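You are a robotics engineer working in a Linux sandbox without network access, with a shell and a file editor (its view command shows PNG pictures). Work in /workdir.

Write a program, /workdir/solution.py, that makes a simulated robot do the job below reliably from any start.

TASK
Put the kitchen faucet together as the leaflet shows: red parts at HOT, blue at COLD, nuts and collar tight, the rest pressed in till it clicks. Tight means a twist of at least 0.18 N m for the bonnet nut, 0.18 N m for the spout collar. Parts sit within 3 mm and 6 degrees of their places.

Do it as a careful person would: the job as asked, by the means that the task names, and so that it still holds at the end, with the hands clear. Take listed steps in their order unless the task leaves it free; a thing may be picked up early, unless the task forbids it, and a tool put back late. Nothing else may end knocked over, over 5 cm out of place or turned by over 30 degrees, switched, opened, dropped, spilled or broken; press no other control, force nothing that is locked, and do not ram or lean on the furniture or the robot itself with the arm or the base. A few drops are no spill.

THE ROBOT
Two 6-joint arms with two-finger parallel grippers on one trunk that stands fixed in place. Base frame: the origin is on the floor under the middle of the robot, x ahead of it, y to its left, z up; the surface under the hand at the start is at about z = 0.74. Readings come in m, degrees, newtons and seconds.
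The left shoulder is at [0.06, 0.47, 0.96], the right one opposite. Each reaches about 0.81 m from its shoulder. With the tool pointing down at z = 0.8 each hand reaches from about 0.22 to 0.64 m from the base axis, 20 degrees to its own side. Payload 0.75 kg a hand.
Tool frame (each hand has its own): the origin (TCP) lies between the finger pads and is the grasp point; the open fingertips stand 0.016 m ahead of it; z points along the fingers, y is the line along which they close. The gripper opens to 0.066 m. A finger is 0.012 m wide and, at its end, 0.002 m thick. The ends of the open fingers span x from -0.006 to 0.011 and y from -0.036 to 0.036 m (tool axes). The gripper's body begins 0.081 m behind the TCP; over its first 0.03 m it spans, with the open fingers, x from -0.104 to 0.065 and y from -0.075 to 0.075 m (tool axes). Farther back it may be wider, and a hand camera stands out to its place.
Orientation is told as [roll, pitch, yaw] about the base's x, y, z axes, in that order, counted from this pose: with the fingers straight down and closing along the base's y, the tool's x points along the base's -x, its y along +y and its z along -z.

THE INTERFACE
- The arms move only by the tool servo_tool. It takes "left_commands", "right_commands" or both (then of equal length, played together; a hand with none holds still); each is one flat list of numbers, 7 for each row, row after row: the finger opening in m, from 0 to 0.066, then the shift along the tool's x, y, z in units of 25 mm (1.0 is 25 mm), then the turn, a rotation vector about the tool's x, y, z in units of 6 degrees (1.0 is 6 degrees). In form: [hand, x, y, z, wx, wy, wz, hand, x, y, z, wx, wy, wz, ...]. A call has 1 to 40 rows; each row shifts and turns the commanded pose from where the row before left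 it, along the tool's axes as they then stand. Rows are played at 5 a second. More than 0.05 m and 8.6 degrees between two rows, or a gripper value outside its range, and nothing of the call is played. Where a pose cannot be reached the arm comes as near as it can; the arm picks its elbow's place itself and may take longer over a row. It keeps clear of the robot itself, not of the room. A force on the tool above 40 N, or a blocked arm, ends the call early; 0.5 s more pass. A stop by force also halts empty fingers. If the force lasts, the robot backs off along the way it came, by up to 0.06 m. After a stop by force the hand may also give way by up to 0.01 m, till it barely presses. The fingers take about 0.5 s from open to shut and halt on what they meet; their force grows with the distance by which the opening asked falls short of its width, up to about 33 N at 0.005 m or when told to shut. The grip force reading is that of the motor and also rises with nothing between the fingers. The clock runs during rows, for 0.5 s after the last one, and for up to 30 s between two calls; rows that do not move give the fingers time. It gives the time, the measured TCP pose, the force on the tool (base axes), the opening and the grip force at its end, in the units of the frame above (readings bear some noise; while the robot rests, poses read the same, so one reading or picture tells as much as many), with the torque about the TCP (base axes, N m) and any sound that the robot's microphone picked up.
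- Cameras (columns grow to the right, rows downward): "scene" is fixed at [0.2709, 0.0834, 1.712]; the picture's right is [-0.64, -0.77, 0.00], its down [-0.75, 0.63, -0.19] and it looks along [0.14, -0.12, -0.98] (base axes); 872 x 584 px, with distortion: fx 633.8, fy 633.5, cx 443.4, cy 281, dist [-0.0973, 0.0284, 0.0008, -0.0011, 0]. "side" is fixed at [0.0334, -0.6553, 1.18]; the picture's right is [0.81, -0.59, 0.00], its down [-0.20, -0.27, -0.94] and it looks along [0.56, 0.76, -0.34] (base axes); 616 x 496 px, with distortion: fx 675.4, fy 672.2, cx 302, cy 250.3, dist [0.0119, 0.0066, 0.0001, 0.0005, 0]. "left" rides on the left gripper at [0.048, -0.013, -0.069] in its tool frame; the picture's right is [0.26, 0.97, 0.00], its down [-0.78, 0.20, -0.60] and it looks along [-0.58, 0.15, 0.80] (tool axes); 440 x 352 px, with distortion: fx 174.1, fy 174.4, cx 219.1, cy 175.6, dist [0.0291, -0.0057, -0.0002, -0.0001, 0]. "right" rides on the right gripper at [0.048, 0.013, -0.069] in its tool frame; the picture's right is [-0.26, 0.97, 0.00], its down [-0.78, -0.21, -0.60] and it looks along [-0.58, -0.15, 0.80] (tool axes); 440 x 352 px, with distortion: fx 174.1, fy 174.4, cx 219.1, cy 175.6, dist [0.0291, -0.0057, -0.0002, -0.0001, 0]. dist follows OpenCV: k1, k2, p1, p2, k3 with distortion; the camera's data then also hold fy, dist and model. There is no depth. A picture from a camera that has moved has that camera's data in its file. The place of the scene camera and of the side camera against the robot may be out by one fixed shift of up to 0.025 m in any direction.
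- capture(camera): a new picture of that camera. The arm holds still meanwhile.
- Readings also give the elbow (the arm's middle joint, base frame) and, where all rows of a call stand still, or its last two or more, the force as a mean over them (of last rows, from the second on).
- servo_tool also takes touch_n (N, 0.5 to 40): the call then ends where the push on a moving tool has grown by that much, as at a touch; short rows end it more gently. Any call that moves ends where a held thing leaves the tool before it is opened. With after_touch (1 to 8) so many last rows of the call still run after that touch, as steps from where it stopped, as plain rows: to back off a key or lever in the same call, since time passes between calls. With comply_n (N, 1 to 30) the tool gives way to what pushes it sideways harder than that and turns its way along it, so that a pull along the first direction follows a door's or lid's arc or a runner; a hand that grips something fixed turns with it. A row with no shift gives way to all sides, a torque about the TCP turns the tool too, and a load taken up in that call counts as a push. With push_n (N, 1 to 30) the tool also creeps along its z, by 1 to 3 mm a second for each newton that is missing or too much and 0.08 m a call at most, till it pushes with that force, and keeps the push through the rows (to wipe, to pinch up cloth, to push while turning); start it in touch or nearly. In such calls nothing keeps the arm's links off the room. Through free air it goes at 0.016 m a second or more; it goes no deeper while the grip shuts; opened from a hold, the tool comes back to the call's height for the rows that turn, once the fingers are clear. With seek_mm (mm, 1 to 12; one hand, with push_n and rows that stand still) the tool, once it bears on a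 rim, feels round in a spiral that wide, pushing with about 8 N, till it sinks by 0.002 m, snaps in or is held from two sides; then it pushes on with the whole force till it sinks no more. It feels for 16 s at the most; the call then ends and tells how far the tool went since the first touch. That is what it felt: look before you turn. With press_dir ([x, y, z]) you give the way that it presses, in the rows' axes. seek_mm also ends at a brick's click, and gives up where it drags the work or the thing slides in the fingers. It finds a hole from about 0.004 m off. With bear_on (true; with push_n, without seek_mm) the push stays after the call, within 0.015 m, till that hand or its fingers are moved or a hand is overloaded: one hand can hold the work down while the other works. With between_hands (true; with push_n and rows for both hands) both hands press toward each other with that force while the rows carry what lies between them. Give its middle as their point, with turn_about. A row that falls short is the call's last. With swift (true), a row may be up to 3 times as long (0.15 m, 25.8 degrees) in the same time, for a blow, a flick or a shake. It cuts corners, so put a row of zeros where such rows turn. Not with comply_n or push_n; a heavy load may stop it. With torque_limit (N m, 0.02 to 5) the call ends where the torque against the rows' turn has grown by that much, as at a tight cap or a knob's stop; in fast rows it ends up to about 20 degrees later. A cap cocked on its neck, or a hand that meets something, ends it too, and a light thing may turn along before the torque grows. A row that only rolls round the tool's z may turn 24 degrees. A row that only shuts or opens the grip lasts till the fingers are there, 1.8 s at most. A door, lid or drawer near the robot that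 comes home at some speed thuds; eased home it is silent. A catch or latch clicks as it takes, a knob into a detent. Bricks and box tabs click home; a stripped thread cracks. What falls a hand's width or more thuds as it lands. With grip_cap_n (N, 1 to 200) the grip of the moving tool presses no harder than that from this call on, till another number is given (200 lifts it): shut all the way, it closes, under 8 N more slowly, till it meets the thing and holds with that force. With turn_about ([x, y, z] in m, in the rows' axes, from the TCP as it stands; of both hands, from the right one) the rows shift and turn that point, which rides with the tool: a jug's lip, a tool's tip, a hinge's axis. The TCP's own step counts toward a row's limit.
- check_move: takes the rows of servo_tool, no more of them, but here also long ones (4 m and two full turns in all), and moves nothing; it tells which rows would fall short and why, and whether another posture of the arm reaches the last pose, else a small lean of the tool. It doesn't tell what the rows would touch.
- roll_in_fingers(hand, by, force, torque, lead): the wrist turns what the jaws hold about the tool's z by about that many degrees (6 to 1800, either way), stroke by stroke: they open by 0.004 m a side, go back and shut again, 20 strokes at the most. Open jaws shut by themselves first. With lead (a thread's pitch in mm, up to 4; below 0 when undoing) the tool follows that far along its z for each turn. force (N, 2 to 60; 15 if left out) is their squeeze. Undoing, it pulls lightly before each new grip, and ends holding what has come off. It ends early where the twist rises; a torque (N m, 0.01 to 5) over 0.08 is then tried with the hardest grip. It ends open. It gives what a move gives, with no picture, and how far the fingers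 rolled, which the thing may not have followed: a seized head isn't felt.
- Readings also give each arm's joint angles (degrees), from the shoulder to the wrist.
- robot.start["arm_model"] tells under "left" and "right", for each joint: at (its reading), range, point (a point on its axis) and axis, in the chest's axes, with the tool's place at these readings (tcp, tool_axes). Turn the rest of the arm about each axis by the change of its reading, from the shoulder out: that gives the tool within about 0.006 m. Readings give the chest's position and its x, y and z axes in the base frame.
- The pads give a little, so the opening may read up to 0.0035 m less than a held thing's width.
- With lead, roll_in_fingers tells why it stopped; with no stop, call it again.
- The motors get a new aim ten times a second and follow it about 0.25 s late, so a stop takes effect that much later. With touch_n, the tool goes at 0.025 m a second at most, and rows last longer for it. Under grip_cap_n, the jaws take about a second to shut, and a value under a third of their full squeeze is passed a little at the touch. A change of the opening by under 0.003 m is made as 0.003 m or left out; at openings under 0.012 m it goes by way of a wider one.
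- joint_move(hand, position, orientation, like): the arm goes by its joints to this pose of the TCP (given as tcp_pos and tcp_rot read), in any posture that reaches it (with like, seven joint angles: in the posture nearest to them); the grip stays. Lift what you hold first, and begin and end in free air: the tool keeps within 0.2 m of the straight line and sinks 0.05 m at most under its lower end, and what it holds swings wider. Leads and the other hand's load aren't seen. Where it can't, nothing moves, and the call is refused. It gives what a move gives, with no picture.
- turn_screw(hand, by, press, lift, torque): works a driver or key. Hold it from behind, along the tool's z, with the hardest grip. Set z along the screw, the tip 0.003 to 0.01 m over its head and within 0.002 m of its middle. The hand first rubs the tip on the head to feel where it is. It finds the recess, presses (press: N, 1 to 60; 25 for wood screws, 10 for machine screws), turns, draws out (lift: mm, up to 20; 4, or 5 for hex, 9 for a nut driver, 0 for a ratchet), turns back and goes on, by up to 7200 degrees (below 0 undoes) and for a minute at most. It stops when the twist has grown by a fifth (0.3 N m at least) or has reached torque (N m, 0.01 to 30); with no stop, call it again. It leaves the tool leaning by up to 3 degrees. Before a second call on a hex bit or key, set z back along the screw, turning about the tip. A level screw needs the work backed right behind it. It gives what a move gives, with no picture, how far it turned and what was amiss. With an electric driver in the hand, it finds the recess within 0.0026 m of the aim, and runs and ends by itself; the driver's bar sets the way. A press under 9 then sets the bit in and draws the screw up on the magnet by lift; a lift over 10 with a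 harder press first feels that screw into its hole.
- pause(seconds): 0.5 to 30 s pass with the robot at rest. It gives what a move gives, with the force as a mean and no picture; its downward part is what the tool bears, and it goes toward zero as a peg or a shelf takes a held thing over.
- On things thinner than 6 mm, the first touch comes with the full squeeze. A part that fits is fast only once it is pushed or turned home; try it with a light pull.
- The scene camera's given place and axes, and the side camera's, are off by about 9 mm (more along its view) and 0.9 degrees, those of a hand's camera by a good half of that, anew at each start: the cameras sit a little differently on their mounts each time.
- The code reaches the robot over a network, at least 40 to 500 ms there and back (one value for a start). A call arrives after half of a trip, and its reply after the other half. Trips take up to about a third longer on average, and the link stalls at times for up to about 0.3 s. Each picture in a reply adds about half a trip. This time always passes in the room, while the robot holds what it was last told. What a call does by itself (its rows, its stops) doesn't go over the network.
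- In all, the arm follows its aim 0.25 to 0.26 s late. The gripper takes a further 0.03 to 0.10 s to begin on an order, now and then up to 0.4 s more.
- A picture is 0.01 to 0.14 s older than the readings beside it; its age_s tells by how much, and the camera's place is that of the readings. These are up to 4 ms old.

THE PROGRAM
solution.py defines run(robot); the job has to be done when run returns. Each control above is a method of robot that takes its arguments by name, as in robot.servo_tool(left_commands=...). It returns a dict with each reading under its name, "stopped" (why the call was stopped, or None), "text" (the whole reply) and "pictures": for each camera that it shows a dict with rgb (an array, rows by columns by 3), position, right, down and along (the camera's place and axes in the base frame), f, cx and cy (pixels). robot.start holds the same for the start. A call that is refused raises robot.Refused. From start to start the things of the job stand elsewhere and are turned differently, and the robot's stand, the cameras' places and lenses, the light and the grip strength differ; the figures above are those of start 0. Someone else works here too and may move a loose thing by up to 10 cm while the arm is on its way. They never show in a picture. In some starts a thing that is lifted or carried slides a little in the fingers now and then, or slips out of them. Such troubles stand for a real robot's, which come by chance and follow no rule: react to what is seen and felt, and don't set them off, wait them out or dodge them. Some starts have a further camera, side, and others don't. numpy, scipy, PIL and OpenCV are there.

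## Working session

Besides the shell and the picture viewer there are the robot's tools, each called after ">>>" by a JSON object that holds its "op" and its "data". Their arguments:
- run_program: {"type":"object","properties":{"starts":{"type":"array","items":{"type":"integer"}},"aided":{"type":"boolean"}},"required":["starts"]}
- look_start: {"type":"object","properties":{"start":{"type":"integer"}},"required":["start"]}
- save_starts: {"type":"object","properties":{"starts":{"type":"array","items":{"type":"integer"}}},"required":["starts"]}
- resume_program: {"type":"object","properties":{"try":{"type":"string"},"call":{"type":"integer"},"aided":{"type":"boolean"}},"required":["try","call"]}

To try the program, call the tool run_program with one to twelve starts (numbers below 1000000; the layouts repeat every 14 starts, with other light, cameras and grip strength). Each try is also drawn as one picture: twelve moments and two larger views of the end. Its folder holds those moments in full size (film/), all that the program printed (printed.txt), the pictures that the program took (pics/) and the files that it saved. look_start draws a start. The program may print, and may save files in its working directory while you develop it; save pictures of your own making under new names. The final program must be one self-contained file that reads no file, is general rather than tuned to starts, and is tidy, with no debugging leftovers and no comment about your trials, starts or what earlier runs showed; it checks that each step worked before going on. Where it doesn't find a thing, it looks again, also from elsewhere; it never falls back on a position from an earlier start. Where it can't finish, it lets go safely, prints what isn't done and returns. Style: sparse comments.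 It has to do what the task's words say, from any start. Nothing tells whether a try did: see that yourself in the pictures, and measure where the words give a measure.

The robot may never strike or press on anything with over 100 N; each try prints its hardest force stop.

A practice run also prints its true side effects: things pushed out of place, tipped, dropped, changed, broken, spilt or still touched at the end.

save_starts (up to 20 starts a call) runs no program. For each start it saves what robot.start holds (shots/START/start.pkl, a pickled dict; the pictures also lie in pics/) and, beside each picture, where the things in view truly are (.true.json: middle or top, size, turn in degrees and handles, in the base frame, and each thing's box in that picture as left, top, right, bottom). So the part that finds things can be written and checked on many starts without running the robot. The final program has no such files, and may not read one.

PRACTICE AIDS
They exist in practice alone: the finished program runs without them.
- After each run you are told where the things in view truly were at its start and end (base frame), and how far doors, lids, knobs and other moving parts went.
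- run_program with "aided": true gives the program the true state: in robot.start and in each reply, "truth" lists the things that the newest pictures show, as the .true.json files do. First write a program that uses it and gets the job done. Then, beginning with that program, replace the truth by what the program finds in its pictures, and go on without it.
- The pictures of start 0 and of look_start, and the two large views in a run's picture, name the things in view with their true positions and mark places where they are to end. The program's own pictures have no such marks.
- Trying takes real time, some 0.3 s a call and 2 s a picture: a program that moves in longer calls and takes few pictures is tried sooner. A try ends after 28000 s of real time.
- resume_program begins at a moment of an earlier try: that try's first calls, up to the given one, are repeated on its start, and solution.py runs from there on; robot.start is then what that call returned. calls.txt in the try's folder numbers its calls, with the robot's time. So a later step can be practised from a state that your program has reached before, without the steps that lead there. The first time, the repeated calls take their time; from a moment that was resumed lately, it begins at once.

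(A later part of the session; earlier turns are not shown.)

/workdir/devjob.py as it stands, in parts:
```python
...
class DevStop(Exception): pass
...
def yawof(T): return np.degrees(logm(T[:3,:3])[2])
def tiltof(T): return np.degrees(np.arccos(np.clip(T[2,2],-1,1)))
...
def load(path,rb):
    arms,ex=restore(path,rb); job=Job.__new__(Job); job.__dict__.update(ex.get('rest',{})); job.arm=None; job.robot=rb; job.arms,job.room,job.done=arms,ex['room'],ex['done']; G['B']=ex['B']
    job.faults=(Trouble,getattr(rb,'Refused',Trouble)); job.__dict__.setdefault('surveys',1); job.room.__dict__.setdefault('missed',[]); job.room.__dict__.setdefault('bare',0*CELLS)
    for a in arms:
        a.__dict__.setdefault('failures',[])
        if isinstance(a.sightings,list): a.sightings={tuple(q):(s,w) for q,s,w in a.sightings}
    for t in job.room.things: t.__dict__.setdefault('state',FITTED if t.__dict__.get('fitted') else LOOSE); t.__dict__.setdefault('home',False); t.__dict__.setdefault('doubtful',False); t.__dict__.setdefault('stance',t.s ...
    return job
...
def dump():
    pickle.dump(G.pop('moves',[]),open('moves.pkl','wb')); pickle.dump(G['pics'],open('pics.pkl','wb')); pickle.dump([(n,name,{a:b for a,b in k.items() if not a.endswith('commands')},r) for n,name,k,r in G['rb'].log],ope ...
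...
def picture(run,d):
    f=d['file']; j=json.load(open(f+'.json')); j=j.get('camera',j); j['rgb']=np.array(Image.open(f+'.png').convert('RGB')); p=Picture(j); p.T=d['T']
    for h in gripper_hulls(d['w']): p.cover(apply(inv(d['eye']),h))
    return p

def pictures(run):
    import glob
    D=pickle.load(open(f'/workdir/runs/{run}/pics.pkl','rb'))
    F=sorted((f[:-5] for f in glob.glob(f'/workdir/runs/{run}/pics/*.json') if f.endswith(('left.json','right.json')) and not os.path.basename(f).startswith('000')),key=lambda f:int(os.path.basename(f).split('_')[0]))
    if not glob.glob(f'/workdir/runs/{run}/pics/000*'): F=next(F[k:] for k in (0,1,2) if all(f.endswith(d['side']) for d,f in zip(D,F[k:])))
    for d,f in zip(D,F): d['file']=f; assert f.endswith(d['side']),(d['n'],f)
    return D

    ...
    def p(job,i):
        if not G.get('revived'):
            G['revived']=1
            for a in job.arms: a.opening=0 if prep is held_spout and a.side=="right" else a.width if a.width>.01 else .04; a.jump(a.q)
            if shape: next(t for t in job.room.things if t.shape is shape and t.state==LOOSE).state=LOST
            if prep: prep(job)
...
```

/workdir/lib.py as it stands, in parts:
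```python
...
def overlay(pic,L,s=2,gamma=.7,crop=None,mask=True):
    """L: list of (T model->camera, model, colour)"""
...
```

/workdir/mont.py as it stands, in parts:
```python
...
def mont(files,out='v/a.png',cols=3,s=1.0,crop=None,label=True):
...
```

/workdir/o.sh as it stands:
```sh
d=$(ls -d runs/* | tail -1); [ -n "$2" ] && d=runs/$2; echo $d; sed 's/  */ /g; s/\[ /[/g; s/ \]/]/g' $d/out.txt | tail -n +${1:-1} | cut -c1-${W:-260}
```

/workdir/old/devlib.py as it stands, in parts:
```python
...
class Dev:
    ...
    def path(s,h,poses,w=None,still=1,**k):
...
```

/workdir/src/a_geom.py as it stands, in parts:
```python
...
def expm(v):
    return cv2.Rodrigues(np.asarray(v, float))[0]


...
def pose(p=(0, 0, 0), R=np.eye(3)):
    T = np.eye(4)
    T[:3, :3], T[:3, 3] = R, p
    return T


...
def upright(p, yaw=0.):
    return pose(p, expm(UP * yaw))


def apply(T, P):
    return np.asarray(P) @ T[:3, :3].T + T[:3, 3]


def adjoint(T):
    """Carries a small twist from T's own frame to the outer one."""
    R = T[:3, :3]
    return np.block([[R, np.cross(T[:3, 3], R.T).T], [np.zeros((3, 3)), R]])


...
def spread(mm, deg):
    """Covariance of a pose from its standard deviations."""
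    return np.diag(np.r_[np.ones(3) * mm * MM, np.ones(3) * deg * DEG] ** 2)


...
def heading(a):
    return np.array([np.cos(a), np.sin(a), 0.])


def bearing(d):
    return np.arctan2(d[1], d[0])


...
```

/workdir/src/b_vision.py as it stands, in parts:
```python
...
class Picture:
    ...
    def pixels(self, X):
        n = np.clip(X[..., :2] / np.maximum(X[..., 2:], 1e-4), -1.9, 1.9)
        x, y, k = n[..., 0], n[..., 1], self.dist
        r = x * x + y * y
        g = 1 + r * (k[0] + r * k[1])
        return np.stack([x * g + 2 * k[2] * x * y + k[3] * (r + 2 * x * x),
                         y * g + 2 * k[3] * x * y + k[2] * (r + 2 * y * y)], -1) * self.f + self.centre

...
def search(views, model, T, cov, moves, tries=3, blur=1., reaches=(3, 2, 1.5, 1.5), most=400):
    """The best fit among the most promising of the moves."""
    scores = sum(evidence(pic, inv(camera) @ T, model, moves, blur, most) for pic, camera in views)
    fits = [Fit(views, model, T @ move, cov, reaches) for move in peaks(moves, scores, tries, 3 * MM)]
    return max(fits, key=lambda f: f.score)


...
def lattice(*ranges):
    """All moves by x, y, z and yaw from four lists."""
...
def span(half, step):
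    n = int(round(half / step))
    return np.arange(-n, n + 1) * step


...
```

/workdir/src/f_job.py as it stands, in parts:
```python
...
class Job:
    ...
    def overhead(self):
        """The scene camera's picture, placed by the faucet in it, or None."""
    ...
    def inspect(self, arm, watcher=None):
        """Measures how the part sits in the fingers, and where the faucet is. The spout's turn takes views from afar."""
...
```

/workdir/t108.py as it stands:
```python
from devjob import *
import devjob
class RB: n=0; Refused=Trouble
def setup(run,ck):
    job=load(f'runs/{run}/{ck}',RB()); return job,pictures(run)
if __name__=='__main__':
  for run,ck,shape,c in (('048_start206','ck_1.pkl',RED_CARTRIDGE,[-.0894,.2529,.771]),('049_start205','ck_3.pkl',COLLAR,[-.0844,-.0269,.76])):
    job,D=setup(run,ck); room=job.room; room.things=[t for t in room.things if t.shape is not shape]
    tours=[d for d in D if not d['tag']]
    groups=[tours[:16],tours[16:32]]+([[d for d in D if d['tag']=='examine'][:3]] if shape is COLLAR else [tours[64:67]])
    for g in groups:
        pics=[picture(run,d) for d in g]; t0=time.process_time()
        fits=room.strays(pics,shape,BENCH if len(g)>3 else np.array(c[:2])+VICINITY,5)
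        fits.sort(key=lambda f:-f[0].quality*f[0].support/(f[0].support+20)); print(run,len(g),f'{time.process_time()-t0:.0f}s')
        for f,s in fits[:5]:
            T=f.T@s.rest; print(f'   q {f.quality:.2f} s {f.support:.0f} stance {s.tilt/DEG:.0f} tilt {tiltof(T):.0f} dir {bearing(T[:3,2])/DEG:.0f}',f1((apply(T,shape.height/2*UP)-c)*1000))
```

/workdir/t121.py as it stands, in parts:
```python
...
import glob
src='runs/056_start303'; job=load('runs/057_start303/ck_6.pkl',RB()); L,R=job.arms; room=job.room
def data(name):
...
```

>>> {"op": "resume_program", "data": {"try": "056_start303", "call": 749, "aided": true}}

```text
start 303: the program ran to its end; ended at 2166 s after 353 calls; force stops 0; side effects: faucet spout on the floor; picture: runs/058_start303/film.png
truly, at the start (base frame, m): red valve cartridge middle [0.416, 0.257, 0.772], turned -92.0 degrees; blue valve cartridge middle [0.471, 0.255, 0.772], turned -92.0 degrees; spout bushing middle [0.4, -0.236, 0.778], turned -85.0 degrees; bonnet nut middle [0.427, 0.128, 0.749], turned -73.0 degrees; bonnet nut middle [0.337, 0.136, 0.749], turned -77.0 degrees; cross handle middle [0.342, -0.071, 0.756], turned -118.0 degrees; cross handle middle [0.3, -0.219, 0.756], turned -69.0 degrees; red index button middle [0.52, 0.252, 0.76], turned -92.0 degrees; blue index button middle [0.565, 0.25, 0.76], turned -92.0 degrees; spout collar middle [0.405, 0.016, 0.752], turned -69.0 degrees; gooseneck spout middle [0.491, -0.194, 0.852], turned -85.0 degrees; cartridge board middle [0.488, 0.254, 0.749], turned -92.0 degrees; spout board middle [0.474, -0.213, 0.762], turned -85.0 degrees; faucet leaflet middle [0.715, 0.016, 0.873], turned -89.0 degrees
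truly, at the end (base frame, m): red valve cartridge middle [0.51, 0.101, 0.838], turned -105.0 degrees; blue valve cartridge middle [0.51, -0.102, 0.838], turned 166.0 degrees; spout bushing middle [0.51, 0.0, 0.829], turned -33.0 degrees; bonnet nut middle [0.51, -0.102, 0.834], turned 140.0 degrees; bonnet nut middle [0.51, 0.101, 0.834], turned -87.0 degrees; cross handle middle [0.342, -0.071, 0.756], turned -118.0 degrees; cross handle middle [0.3, -0.219, 0.756], turned -69.0 degrees; red index button middle [0.517, 0.253, 0.76], turned -92.0 degrees; blue index button middle [0.29, 0.051, 0.748], turned 79.0 degrees; spout collar middle [0.51, 0.0, 0.837], turned -87.0 degrees; gooseneck spout middle [0.218, 0.182, 0.03], turned 35.0 degrees; spout board middle [0.483, -0.217, 0.762], turned -79.0 degrees; cartridge board middle [0.484, 0.254, 0.749], turned -92.0 degrees
GAVE UP dev: enough surveys
done 6
```

```bash
cd /workdir; W=230 sh o.sh 1 | grep -v "way \|TRUTH\|FINAL" | head -40
```

```text
runs/058_start303
711 t1310 inspect reg[0.3 0.1 0.1] q 0.48 s 50 d [5.0 -0.0 2.6 -0.1 0.1 0.1] w 17.2 foot[36.7 -90.6 -44.2] tilt[-1.0 0.9] yaw 5.7 | true-est [0.5 2.4 -17.8] yaw 3 tilt 2
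713 t1321 inspect reg[0.2 -0.1 -0.1] q 0.55 s 54 d [0.1 0.0 0.4 0.0 0.1 -0.0] w 17.2 foot[36.4 -90.6 -44.6] tilt[-1.0 0.9] yaw 5.8 | true-est [0.8 2.5 -17.4] yaw 3 tilt 2
713 t1321 STEP 6 spout cpu 1
718 t1329 inspect reg[0.3 -0.2 -0.1] q 0.35 s 193 d [0.9 0.1 2.4 7.0 -0.8 7.3] w 17.2 foot[-2.8 3.9 28.4] tilt[0.6 -0.6] yaw -10.3 | true-est [3.7 -0.6 -14.4] yaw -4 tilt 7
726 t1337 inspect reg[-0.3 0.2 0.0] q 0.35 s 192 d [-0.5 -0.2 -1.4 1.8 0.7 0.5] w 17.2 foot[0.0 4.2 29.2] tilt[-0.6 -1.1] yaw -2.0 | true-est [1.7 -1.1 -15.2] yaw 6 tilt 6
734 t1345 inspect reg[-0.2 0.1 -0.1] q 0.39 s 208 d [0.4 0.2 3.6 -1.8 -0.4 -0.8] w 17.2 foot[-2.8 5.8 26.4] tilt[1.0 -1.3] yaw 1.5 | true-est [4.3 -3.7 -12.4] yaw 8 tilt 6
742 t1353 inspect reg[-0.1 0.0 -0.0] q 0.40 s 214 d [0.4 0.0 0.2 -0.6 -0.6 -0.1] w 17.2 foot[-1.3 3.8 25.9] tilt[0.3 -1.5] yaw 0.7 | true-est [2.9 -3.7 -11.9] yaw 7 tilt 5
748 t1363 push 0 r F[0.7 1.7 20.5] Mz 0.03 w 17.2 foot[0.0 6.5 25.3] tilt[-0.4 -1.5] yaw 0.1 
749 t1364 push 3 r F[-11.1 -4.5 8.9] Mz -0.04 w 17.2 foot[-1.2 4.0 25.3] tilt[0.3 -0.5] yaw 0.1 
751 t1379 SEEK r F[-11.2 -4.8 -0.6] Mz 0.00 w 17.2 foot[-4.3 9.1 23.3] tilt[0.2 1.2] yaw -0.1 []
752 t1381 push 0 r F[15.3 12.5 4.8] Mz -0.05 w 17.2 foot[-3.5 0.7 24.3] tilt[0.1 -0.0] yaw 0.5 
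753 t1382 push 0 r F[-14.6 -8.1 4.5] Mz -0.04 w 17.2 foot[-2.4 0.8 24.5] tilt[0.5 0.0] yaw 0.0 
756 t1382 inspect-SLID reg[-0.1 -0.1 0.0] q 0.40 s 216 d [-4.2 -0.2 -7.9 3.9 4.6 3.1] w 17.2 foot[0.2 -8.4 33.3] tilt[-0.7 4.5] yaw -4.9 | true-est [0.8 7.6 -20.3] yaw -1 tilt 5
764 t1390 inspect reg[-0.0 0.0 -0.1] q 0.35 s 192 d [-0.8 0.1 -2.2 7.1 0.5 5.3] w 17.2 foot[-0.1 5.0 34.0] tilt[-0.3 -1.4] yaw -8.7 | true-est [1.1 0.2 -22.0] yaw 0 tilt 8
764 t1390 TROUBLE spout: the right hand can't reach [0. -0. 0.95]
765 t1395 push 0 r F[3.4 2.1 -5.6] Mz -0.04 w 17.2 foot[2.4 -17.0 43.3] tilt[0.2 1.5] yaw -9.6 
765 t1395 set_down [-166.7 95.8 740.0] tilt 0
768 t1402 inspect reg- q 0.48 s 44 d [0.8 -0.1 1.9 -0.2 -0.7 0.7] w 17.2 foot[-164.2 -16.6 -82.6] tilt[0.9 1.4] yaw -0.0 | true centre [-216.6 77.0 840.0] tilt 22
781 t1419 set down
781 t1419 TROUBLE spout: the spout sits askew in the fingers
781 t1419 pick right spout [-166.5 95.9 740.0] az 75 lean 45 strain 2.1
783 t1424 TROUBLE spout: the spout isn't in its place
813 t1492 stock 14 pics: cartridge board [-25.8 254.1 740.5], spout board [-26.6 -216.8 740.2], cross handle [-209.1 -218.5 740.0], cross handle [-167.2 -71.5 740.0], red button [5.9 252.7 753.0], blue button [-197.6 2.2 740.0]
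847 t1585 stock 30 pics: cartridge board [-25.9 254.1 740.6], spout board [-26.7 -216.8 740.3], cross handle [-209.0 -218.5 739.9], cross handle [-167.6 -71.1 740.0], red button [5.9 252.8 753.0], blue button [-198.9 2.1 757.1] TI
854 t1634 EXAMINE blue button 3 views -> stance 180 tilt 180 [-197.2 2.4 754.7] | true centre [-197.5 3.0 748.0] tilt 180
854 t1634 pick left blue button [-197.2 2.4 754.7] az 60 lean 40 strain 4.2
856 t1648 locate reg- q 0.45 s 42 alt [] d [-0.1 0.5 -0.0] | true centre [-197.5 3.0 748.0] tilt 180
859 t1651 locate reg- q 0.46 s 42 alt [] d [0.2 -0.0 -0.0] | true centre [-197.5 3.0 748.0] tilt 180
865 t1658 TROUBLE spout: the blue button isn't in its place
866 t1664 heard thud, thud
898 t1734 stock 16 pics: cartridge board [-25.6 254.3 740.1], spout board [-26.9 -216.7 740.3], cross handle [-208.6 -218.6 740.1], cross handle [-167.6 -71.4 739.9], red button [6.4 253.2 753.0], blue button [-201.1 -1.3 740.0]
932 t1842 stock 32 pics: cartridge board [-25.7 254.3 740.2], spout board [-26.7 -216.7 740.4], cross handle [-208.6 -218.5 740.1], cross handle [-167.5 -71.3 739.8], red button [6.1 253.1 752.9], blue button [-201.3 -1.0 740.0]
938 t1885 EXAMINE blue button 3 views -> stance 180 tilt 180 [-201.1 -0.7 754.8] | true centre [-201.5 -1.0 748.0] tilt 180
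938 t1885 pick left blue button [-201.1 -0.7 754.8] az 60 lean 40 strain 4.3
941 t1906 locate reg- q 0.51 s 48 alt [] d [-0.6 0.4 -0.0] | true centre [-201.5 -1.0 748.0] tilt 180
943 t1908 locate reg- q 0.49 s 45 alt [] d [0.2 0.2 -0.0] | true centre [-201.5 -1.0 748.0] tilt 180
949 t1914 locate reg- q 0.58 s 52 alt [] d [-0.2 -0.1 -0.0] | true centre [-201.5 -1.0 748.0] tilt 180
951 t1918 grip l F[4.3 -5.2 0.2] Mz 0.06 w 17.4 32.8 
954 t1922 inspect reg- q 0.50 s 33 d [0.2 -0.2 0.3 -0.0 0.0 -0.0] w 17.4 foot[-202.6 1.4 -40.2] tilt[-0.6 -0.3] | true centre [-203.5 1.0 786.0] tilt 180
```

```bash
cd /workdir; cat > t123.py <<'E'
from t108 import *
ims=[]
for run,n in (('058_start303',711),('057_start303',752),('057_start305',715),('058_start303',716),('057_start303',755),('057_start305',718)):
    D=pictures(run); d=min((d for d in D if d['side']=='right' and d['L']),key=lambda d:abs(d['n']-n)); p=picture(run,d); k,T=d['L'][0]; C=inv(p.T)@T
    im=overlay(p,[],3,mask=False)
    near=heading(bearing(inv(C)[:3,3]))
    for z in np.arange(-.01,.061,.005):
        u=p.pixels(apply(C,.0089*near+z*UP)); cv2.circle(im,tuple((u*3).astype(int).tolist()),2,(0,255,0),-1); cv2.putText(im,f'{z*1000:.0f}',tuple((u*3+[60,4]).astype(int).tolist()),0,.4,(0,255,255),1)
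    im=im[:520,350:800]; cv2.putText(im,f'{run} {d["n"]}',(5,510),0,.5,(0,255,255),1); ims.append(im)
mont(ims,cols=3)
E
python t123.py
```

```text
(no output)
```

View /workdir/v/a.png

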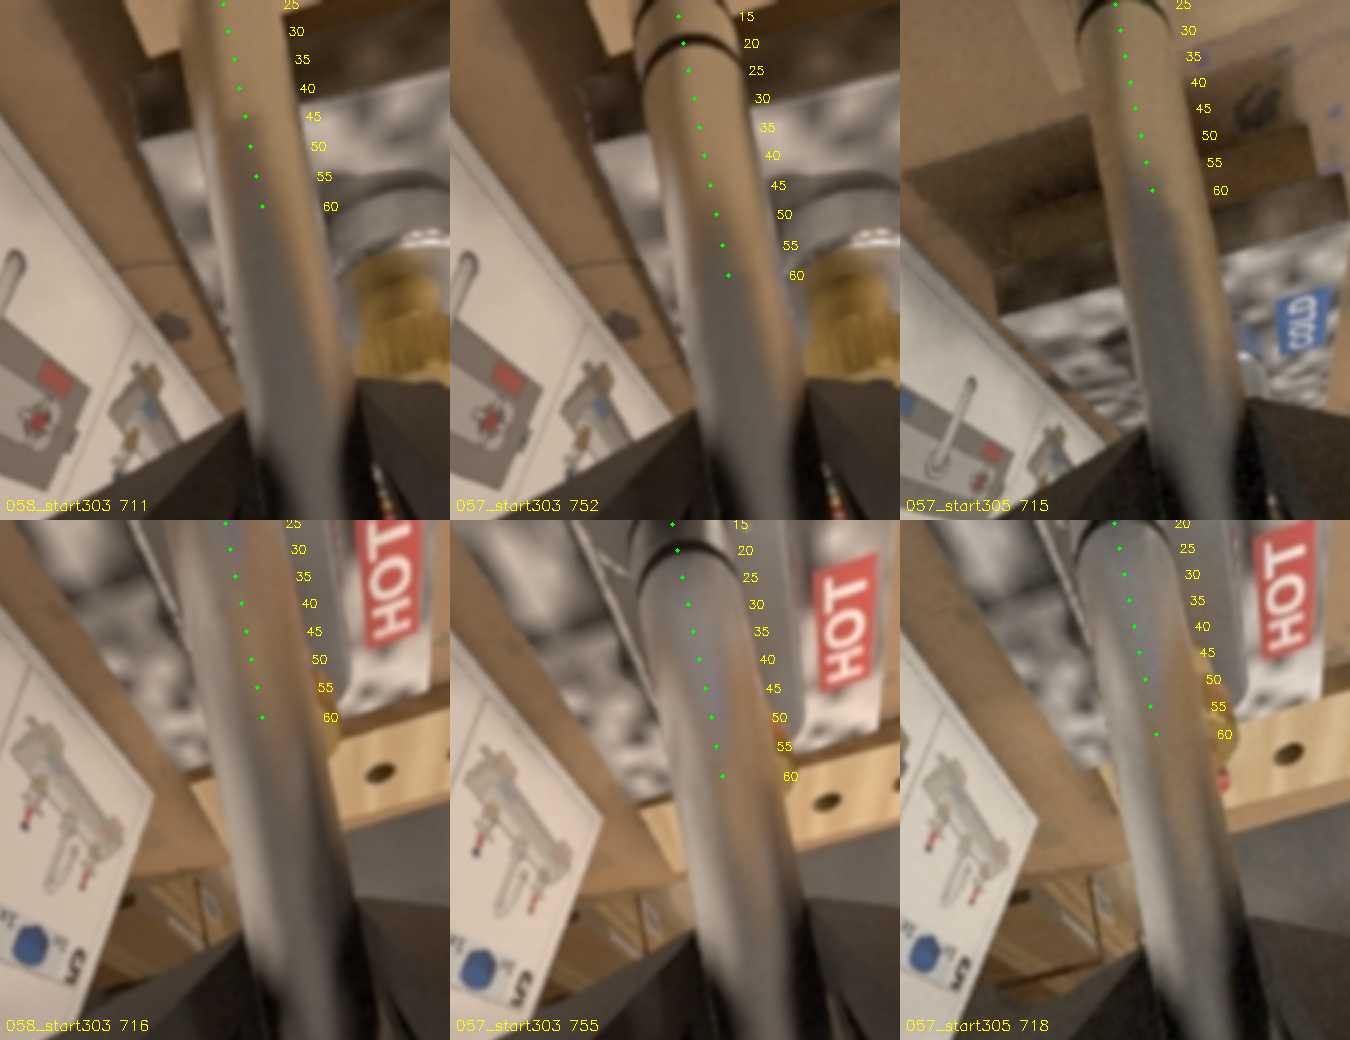

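```bash
cd /workdir && cat > t124.py <<'E'
from t108 import *
import re,glob
def cases(run):
    D=pictures(run); cur=None; out=[]
    for l in open(f'runs/{run}/out.txt'):
        m=re.search(r' pick (\w+) ([a-z ]+) \[',l)
        if m: cur=m[2]
        if 'STEP 6' in l and run.startswith('058') or run.startswith('058') and l.startswith('711'): cur='spout'
        m=re.search(r'^(\d+) .*inspect(-SLID)? .*foot\[([^\]]*)\].*true-est \[([^\]]*)\] yaw (-?\d+) tilt (\d+)',l)
        if m and cur=='spout':
            n=int(m[1]); g=[d for d in D if n-2<=d['n']<=n and d['tag']=='inspect']
            if g and g[-1]['side']=='right': g=g[-1:]
            if g and g[0]['side']=='right': out.append(dict(run=run,n=n,g=g,err=np.array(m[4].split(),float)/1000,yaw=float(m[5]),tilt=float(m[6]),T=g[0]['L'][0][1]))
    return out
if __name__=='__main__':
  zs=np.arange(-.03,.0301,.002)
  for run in ['058_start303','057_start305','057_start303']+[r[5:] for r in sorted(glob.glob('runs/044_start*'))]:
    for c in cases(run)[:4 if run<'05' and 0 else 3]:
        pics=[picture(run,d) for d in c['g']]; T=c['T']; out=[]
        for k in range(1,len(pics)+1):
            views=[(p,p.T) for p in pics[:k]]
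            g=pose(.085*UP); cov=adjoint(g)@spread([1,2,1],[2,1,3])@adjoint(g).T
            fits=[Fit(views,SPOUT,T@pose(z*UP),cov,(3,2,1.5,1.5)) for z in zs]; f=max(fits,key=lambda f:f.score)
            far=max((x for x in fits if abs(x.T[2,3]-f.T[2,3])>.006),key=lambda f:f.score)
            out.append(f'{(f.T[2,3]-T[2,3]-c["err"][2])*1000:5.1f} ({f.score:.0f}/{far.score:.0f})')
        print(run,c['n'],f"est err {-c['err'][2]*1000:5.1f} | bend err",*out)
E
python t124.py
```

```text
058_start303 711 est err  17.8 | bend err  -0.7 (37/32)
058_start303 713 est err  17.4 | bend err  -0.9 (39/30)
058_start303 718 est err  14.4 | bend err  22.4 (14/14)  20.5 (47/47)
057_start305 715 est err  -1.2 | bend err  -1.3 (40/40)
057_start305 720 est err   1.4 | bend err  -0.6 (25/23)  -1.0 (95/75)
057_start305 728 est err   1.2 | bend err -26.9 (27/25)  -2.6 (95/80)
057_start303 752 est err   1.7 | bend err  -4.3 (37/33)
057_start303 757 est err  -0.0 | bend err -28.1 (26/23)  -2.3 (114/89)
057_start303 765 est err   0.4 | bend err -27.7 (24/24)  -1.2 (102/81)
044_start109 698 est err   3.2 | bend err -20.6 (30/30)
044_start109 703 est err   1.0 | bend err  -0.9 (20/17)  -1.1 (84/74)
044_start109 711 est err   0.7 | bend err -29.3 (22/21)  -1.3 (115/88)
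044_start110 732 est err   2.0 | bend err  -1.9 (44/37)
044_start110 737 est err   1.1 | bend err  -2.7 (44/34)   0.1 (133/96)
044_start110 745 est err   0.8 | bend err  -3.3 (45/36)   0.1 (130/108)
044_start111 679 est err   1.7 | bend err  -2.2 (51/46)
044_start111 684 est err   2.3 | bend err   0.1 (43/37)   0.9 (153/118)
044_start111 692 est err   0.0 | bend err  -5.8 (44/38)  -1.5 (169/129)
044_start112 647 est err   2.7 | bend err  -1.2 (44/33)
044_start112 652 est err  -0.9 | bend err  -2.9 (31/29)  -1.5 (118/94)
044_start112 660 est err   0.9 | bend err  -3.0 (33/32)  -0.7 (130/98)
044_start113 653 est err   1.9 | bend err  -2.2 (36/34)
044_start113 658 est err   0.5 | bend err -21.7 (26/24)  -0.4 (138/106)
044_start113 666 est err   0.2 | bend err   4.2 (26/25)  -0.4 (159/107)
044_start114 796 est err   1.8 | bend err  -4.2 (38/35)
044_start114 801 est err   0.3 | bend err   0.2 (31/20)   2.1 (91/90)
044_start114 809 est err   2.4 | bend err  -1.4 (39/36)   1.0 (119/90)
044_start115 783 est err   1.8 | bend err  -0.8 (39/32)
044_start115 788 est err  -0.8 | bend err  -1.1 (36/34)  -0.7 (122/94)
044_start115 796 est err   0.3 | bend err  -5.8 (37/30)  -0.6 (130/94)
044_start116 701 est err   2.4 | bend err -23.7 (22/20)
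044_start116 706 est err  -0.6 | bend err  -4.5 (22/21)  -0.7 (97/78)
044_start116 714 est err  -0.3 | bend err -26.4 (25/23)  -1.0 (111/92)
044_start117 663 est err   0.3 | bend err  -3.7 (43/37)
044_start117 668 est err  -0.2 | bend err  -2.4 (35/27)  -1.5 (141/101)
044_start117 674 est err   0.4 | bend err   2.3 (38/34)  -2.2 (142/113)
044_start118 700 est err   1.3 | bend err -26.5 (29/27)
044_start118 705 est err   0.3 | bend err  -0.4 (42/33)  -0.6 (120/94)
044_start118 713 est err  -0.2 | bend err  -2.1 (37/29)  -0.7 (129/100)
044_start119 679 est err   1.4 | bend err  -2.2 (31/19)
044_start119 684 est err  -0.1 | bend err -28.1 (24/24)  -0.4 (109/85)
044_start119 692 est err   0.3 | bend err -27.7 (29/24)   4.6 (98/86)
044_start120 644 est err   1.8 | bend err -22.2 (28/27)
044_start120 649 est err   1.1 | bend err  -5.0 (25/25)  -0.9 (149/102)
044_start120 657 est err  -0.8 | bend err -31.0 (31/25)  -2.4 (148/90)
```

```bash
cd /workdir && cat > t125.py <<'E'
from t124 import *
def data(f): j=json.load(open(f+'.json')); j=j.get('camera',j); j['rgb']=np.array(Image.open(f+'.png').convert('RGB')); return j
out=[]
for run in ['058_start303','057_start305','057_start303']+[r[5:] for r in sorted(glob.glob('runs/04[46]_start*'))]:
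    ck=f'runs/{run}/ck_6.pkl'
    if not os.path.exists(ck): continue
    job=load(ck,RB()); C=[c for c in cases(run) if len(c['g'])==2 and c['T'][2,3]>PORT_TOP]
    for c in C[:6 if run.startswith('058') else 2]:
        f=c['g'][1]['file']; k=int(os.path.basename(f).split('_')[0]); sf=f'{os.path.dirname(f)}/{k+1:03d}_scene'
        class F:
            def capture(s,camera): return {'pictures':{'scene':data(sf)}}
        job.robot=F(); s=job.overhead(); c['scene']=(sf,s.T) if s else None; out.append(c)
pickle.dump(out,open('spouts.pkl','wb')); print(len(out),sum(c['scene'] is None for c in out))
E
python t125.py
cat > t126.py <<'E'
from t124 import *
def data(f): j=json.load(open(f+'.json')); j=j.get('camera',j); j['rgb']=np.array(Image.open(f+'.png').convert('RGB')); return j
def views_for(c):
    pics=[picture(c['run'],d) for d in c['g']]; tool=pics[0].T@inv(c['g'][0]['eye'])
    if c['scene']: p=Picture(data(c['scene'][0])); p.T=c['scene'][1]; pics.append(p)
    return [(p,inv(tool)@p.T) for p in pics],tool
def resettled(views,model,held):
    grip=pose(apply(inv(held),PAD)[2]*UP); pads=inv(held)@pose(PAD,expm([np.pi/2,0,0]))
    cov=adjoint(pads)@spread([2,2,.3],[.6,.6,3])@adjoint(pads).T+spread(.01,[.01,.01,3])
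    swivels=pads@lattice([0],[0],[0],span(12*DEG,3*DEG))@inv(pads)
    moves=(swivels[:,None]@lattice([0],span(.003,.003),np.arange(.008,-.061,-.004),span(12*DEG,4*DEG))).reshape(-1,4,4)
    return search(views,model,held,cov,moves,int(sys.argv[2]),float(sys.argv[3]),(4,3,2,1.5,1.5),200),Fit(views,model,held,cov)
if __name__=='__main__':
  C=pickle.load(open('spouts.pkl','rb')); rnd=np.random.default_rng(int(sys.argv[1])); bad=0; t0=time.process_time()
  for c in C:
    views,tool=views_for(c); H=inv(tool)@c['T']; real=c['run'].startswith('058')
    pads=inv(H)@pose(PAD,expm([np.pi/2,0,0])); s,sw,sp=(0,0,0) if real else (rnd.uniform(0,.05),rnd.normal(0,5)*DEG,rnd.normal(0,5)*DEG)
    H0=H@pads@upright(0,sw)@inv(pads)@upright(s*UP,sp)
    if not real: views[0][0].free[:45]=0
    f,loc=resettled(views,BARE_SPOUT,H0); T=tool@f.T; e=(T[:3,3]-c['T'][:3,3]-c['err'])*1000; ey=yawof(T)-c['yaw']
    b=norm(e[:2])>5 or abs(e[2])>4 or abs(ey)>4; bad+=b
    if b or real: print(c['run'],c['n'],f'pert {s*1000:.0f} {sw/DEG:.0f} {sp/DEG:.0f} | err',f1(e),f'yaw {ey:.1f} tilt {tiltof(T):.0f}/{c["tilt"]:.0f} score {f.score:.0f} local {loc.score:.0f}','BAD'*int(b))
  print(bad,len(C),(time.process_time()-t0)/len(C))
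E
(python t126.py 0 12 1.5 > o1.txt & python t126.py 0 30 1 > o2.txt; wait); cat o1.txt o2.txt
```

```text
42 2
058_start303 718 pert 0 0 0 | err [-5.2 -17.1 -21.0] yaw -9.3 tilt 7/7 score 125 local 51 BAD
058_start303 726 pert 0 0 0 | err [-1.2 9.8 -23.4] yaw -1.2 tilt 3/6 score 79 local 69 BAD
058_start303 734 pert 0 0 0 | err [-1.6 -11.9 0.1] yaw -2.2 tilt 6/6 score 150 local 71 BAD
058_start303 742 pert 0 0 0 | err [-1.4 -9.5 -1.1] yaw -1.6 tilt 5/5 score 148 local 73 BAD
058_start303 756 pert 0 0 0 | err [-0.2 -9.4 1.1] yaw -1.3 tilt 5/5 score 151 local 88 BAD
058_start303 764 pert 0 0 0 | err [-1.1 5.9 -18.1] yaw -12.8 tilt 4/8 score 77 local 41 BAD
057_start305 728 pert 1 -3 2 | err [-1.9 -0.0 -6.0] yaw 0.6 tilt 0/0 score 194 local 183 BAD
044_start109 703 pert 43 -1 -6 | err [-3.3 6.9 -2.3] yaw 0.6 tilt 2/1 score 97 local 50 BAD
044_start109 711 pert 9 -3 -2 | err [-2.7 6.5 -1.7] yaw -0.8 tilt 2/0 score 113 local 58 BAD
044_start113 658 pert 24 -1 4 | err [-3.2 -11.0 11.5] yaw 8.5 tilt 10/1 score 61 local 83 BAD
046_start206 699 pert 47 -4 3 | err [-2.3 1.5 -4.8] yaw -1.8 tilt 1/0 score 157 local 60 BAD
11 42 0.46003536535714284
058_start303 718 pert 0 0 0 | err [-5.3 -16.7 -16.6] yaw -9.2 tilt 7/7 score 125 local 51 BAD
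058_start303 726 pert 0 0 0 | err [-2.0 -13.0 -0.6] yaw -0.8 tilt 6/6 score 162 local 69 BAD
058_start303 734 pert 0 0 0 | err [-1.8 -11.7 -0.7] yaw -1.4 tilt 6/6 score 153 local 71 BAD
058_start303 742 pert 0 0 0 | err [-1.4 -9.5 -1.1] yaw -1.6 tilt 5/5 score 148 local 73 BAD
058_start303 756 pert 0 0 0 | err [-0.5 -10.9 0.7] yaw -0.4 tilt 6/5 score 156 local 88 BAD
058_start303 764 pert 0 0 0 | err [0.6 -15.2 -6.9] yaw -0.7 tilt 7/8 score 122 local 41 BAD
057_start305 728 pert 1 -3 2 | err [-1.9 -0.0 -6.0] yaw 0.6 tilt 0/0 score 194 local 183 BAD
044_start114 801 pert 30 4 1 | err [-3.7 -2.6 0.8] yaw -4.2 tilt 1/1 score 172 local 50 BAD
046_start206 699 pert 47 -4 3 | err [-2.3 1.5 -4.8] yaw -1.8 tilt 1/0 score 157 local 60 BAD
9 42 0.8175526440476191
```

```bash
cd /workdir && ls && wc -l src/*
```

```text
H303.pkl
__pycache__
aer.pkl
axes006.pkl
build.sh
cams010.pkl
case.txt
dev.py
devjob.py
e1.py
e2.py
e3.py
e4.py
e5.py
e6.py
ed.py
exp.py
fr.pkl
lg.py
lib.py
mont.py
o.sh
o1.txt
o2.txt
old
pics
plot.py
prep.py
probeA.pkl
runs
sh.py
shots
solution.py
spouts.pkl
src
start0
stub.sh
t100.py
t101.py
t102.py
t103.py
t104.py
t105.py
t106.py
t107.py
t108.py
t109.py
t110.py
t111.py
t112.py
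t113.py
t114.py
t115.py
t116.py
t117.py
t118.py
t119.py
t120.py
t121.py
t122.py
t123.py
t124.py
t125.py
t126.py
t31.py
t32.py
t33.py
t34.py
t35.py
t36.py
t37.py
t38.py
t40.py
t41.py
t42.py
t43.py
t44.py
t45.py
t46.py
t47.py
t48.py
t49.py
t50.py
t51.py
t52.py
t53.py
t54.py
t55.py
t56.py
t57.py
t58.py
t59.py
t60.py
t61.py
t62.py
t63.py
t64.py
t65.py
t66.py
t67.py
t68.py
t69.py
t70.py
t71.py
t72.py
t73.py
t74.py
t75.py
t76.py
t77.py
t78.py
t79.py
t80.py
t81.py
t82.py
t83.py
t84.py
t85.py
t86.py
t87.py
t88.py
t89.py
t90.py
t91.py
t92.py
t93.py
t94.py
t95.py
t96.py
t97.py
t98.py
t99.py
tev.py
util.py
v
   97 src/a_geom.py
  232 src/b_vision.py
  312 src/c_models.py
  327 src/d_arm.py
  343 src/e_room.py
  696 src/f_job.py
 2007 total
```

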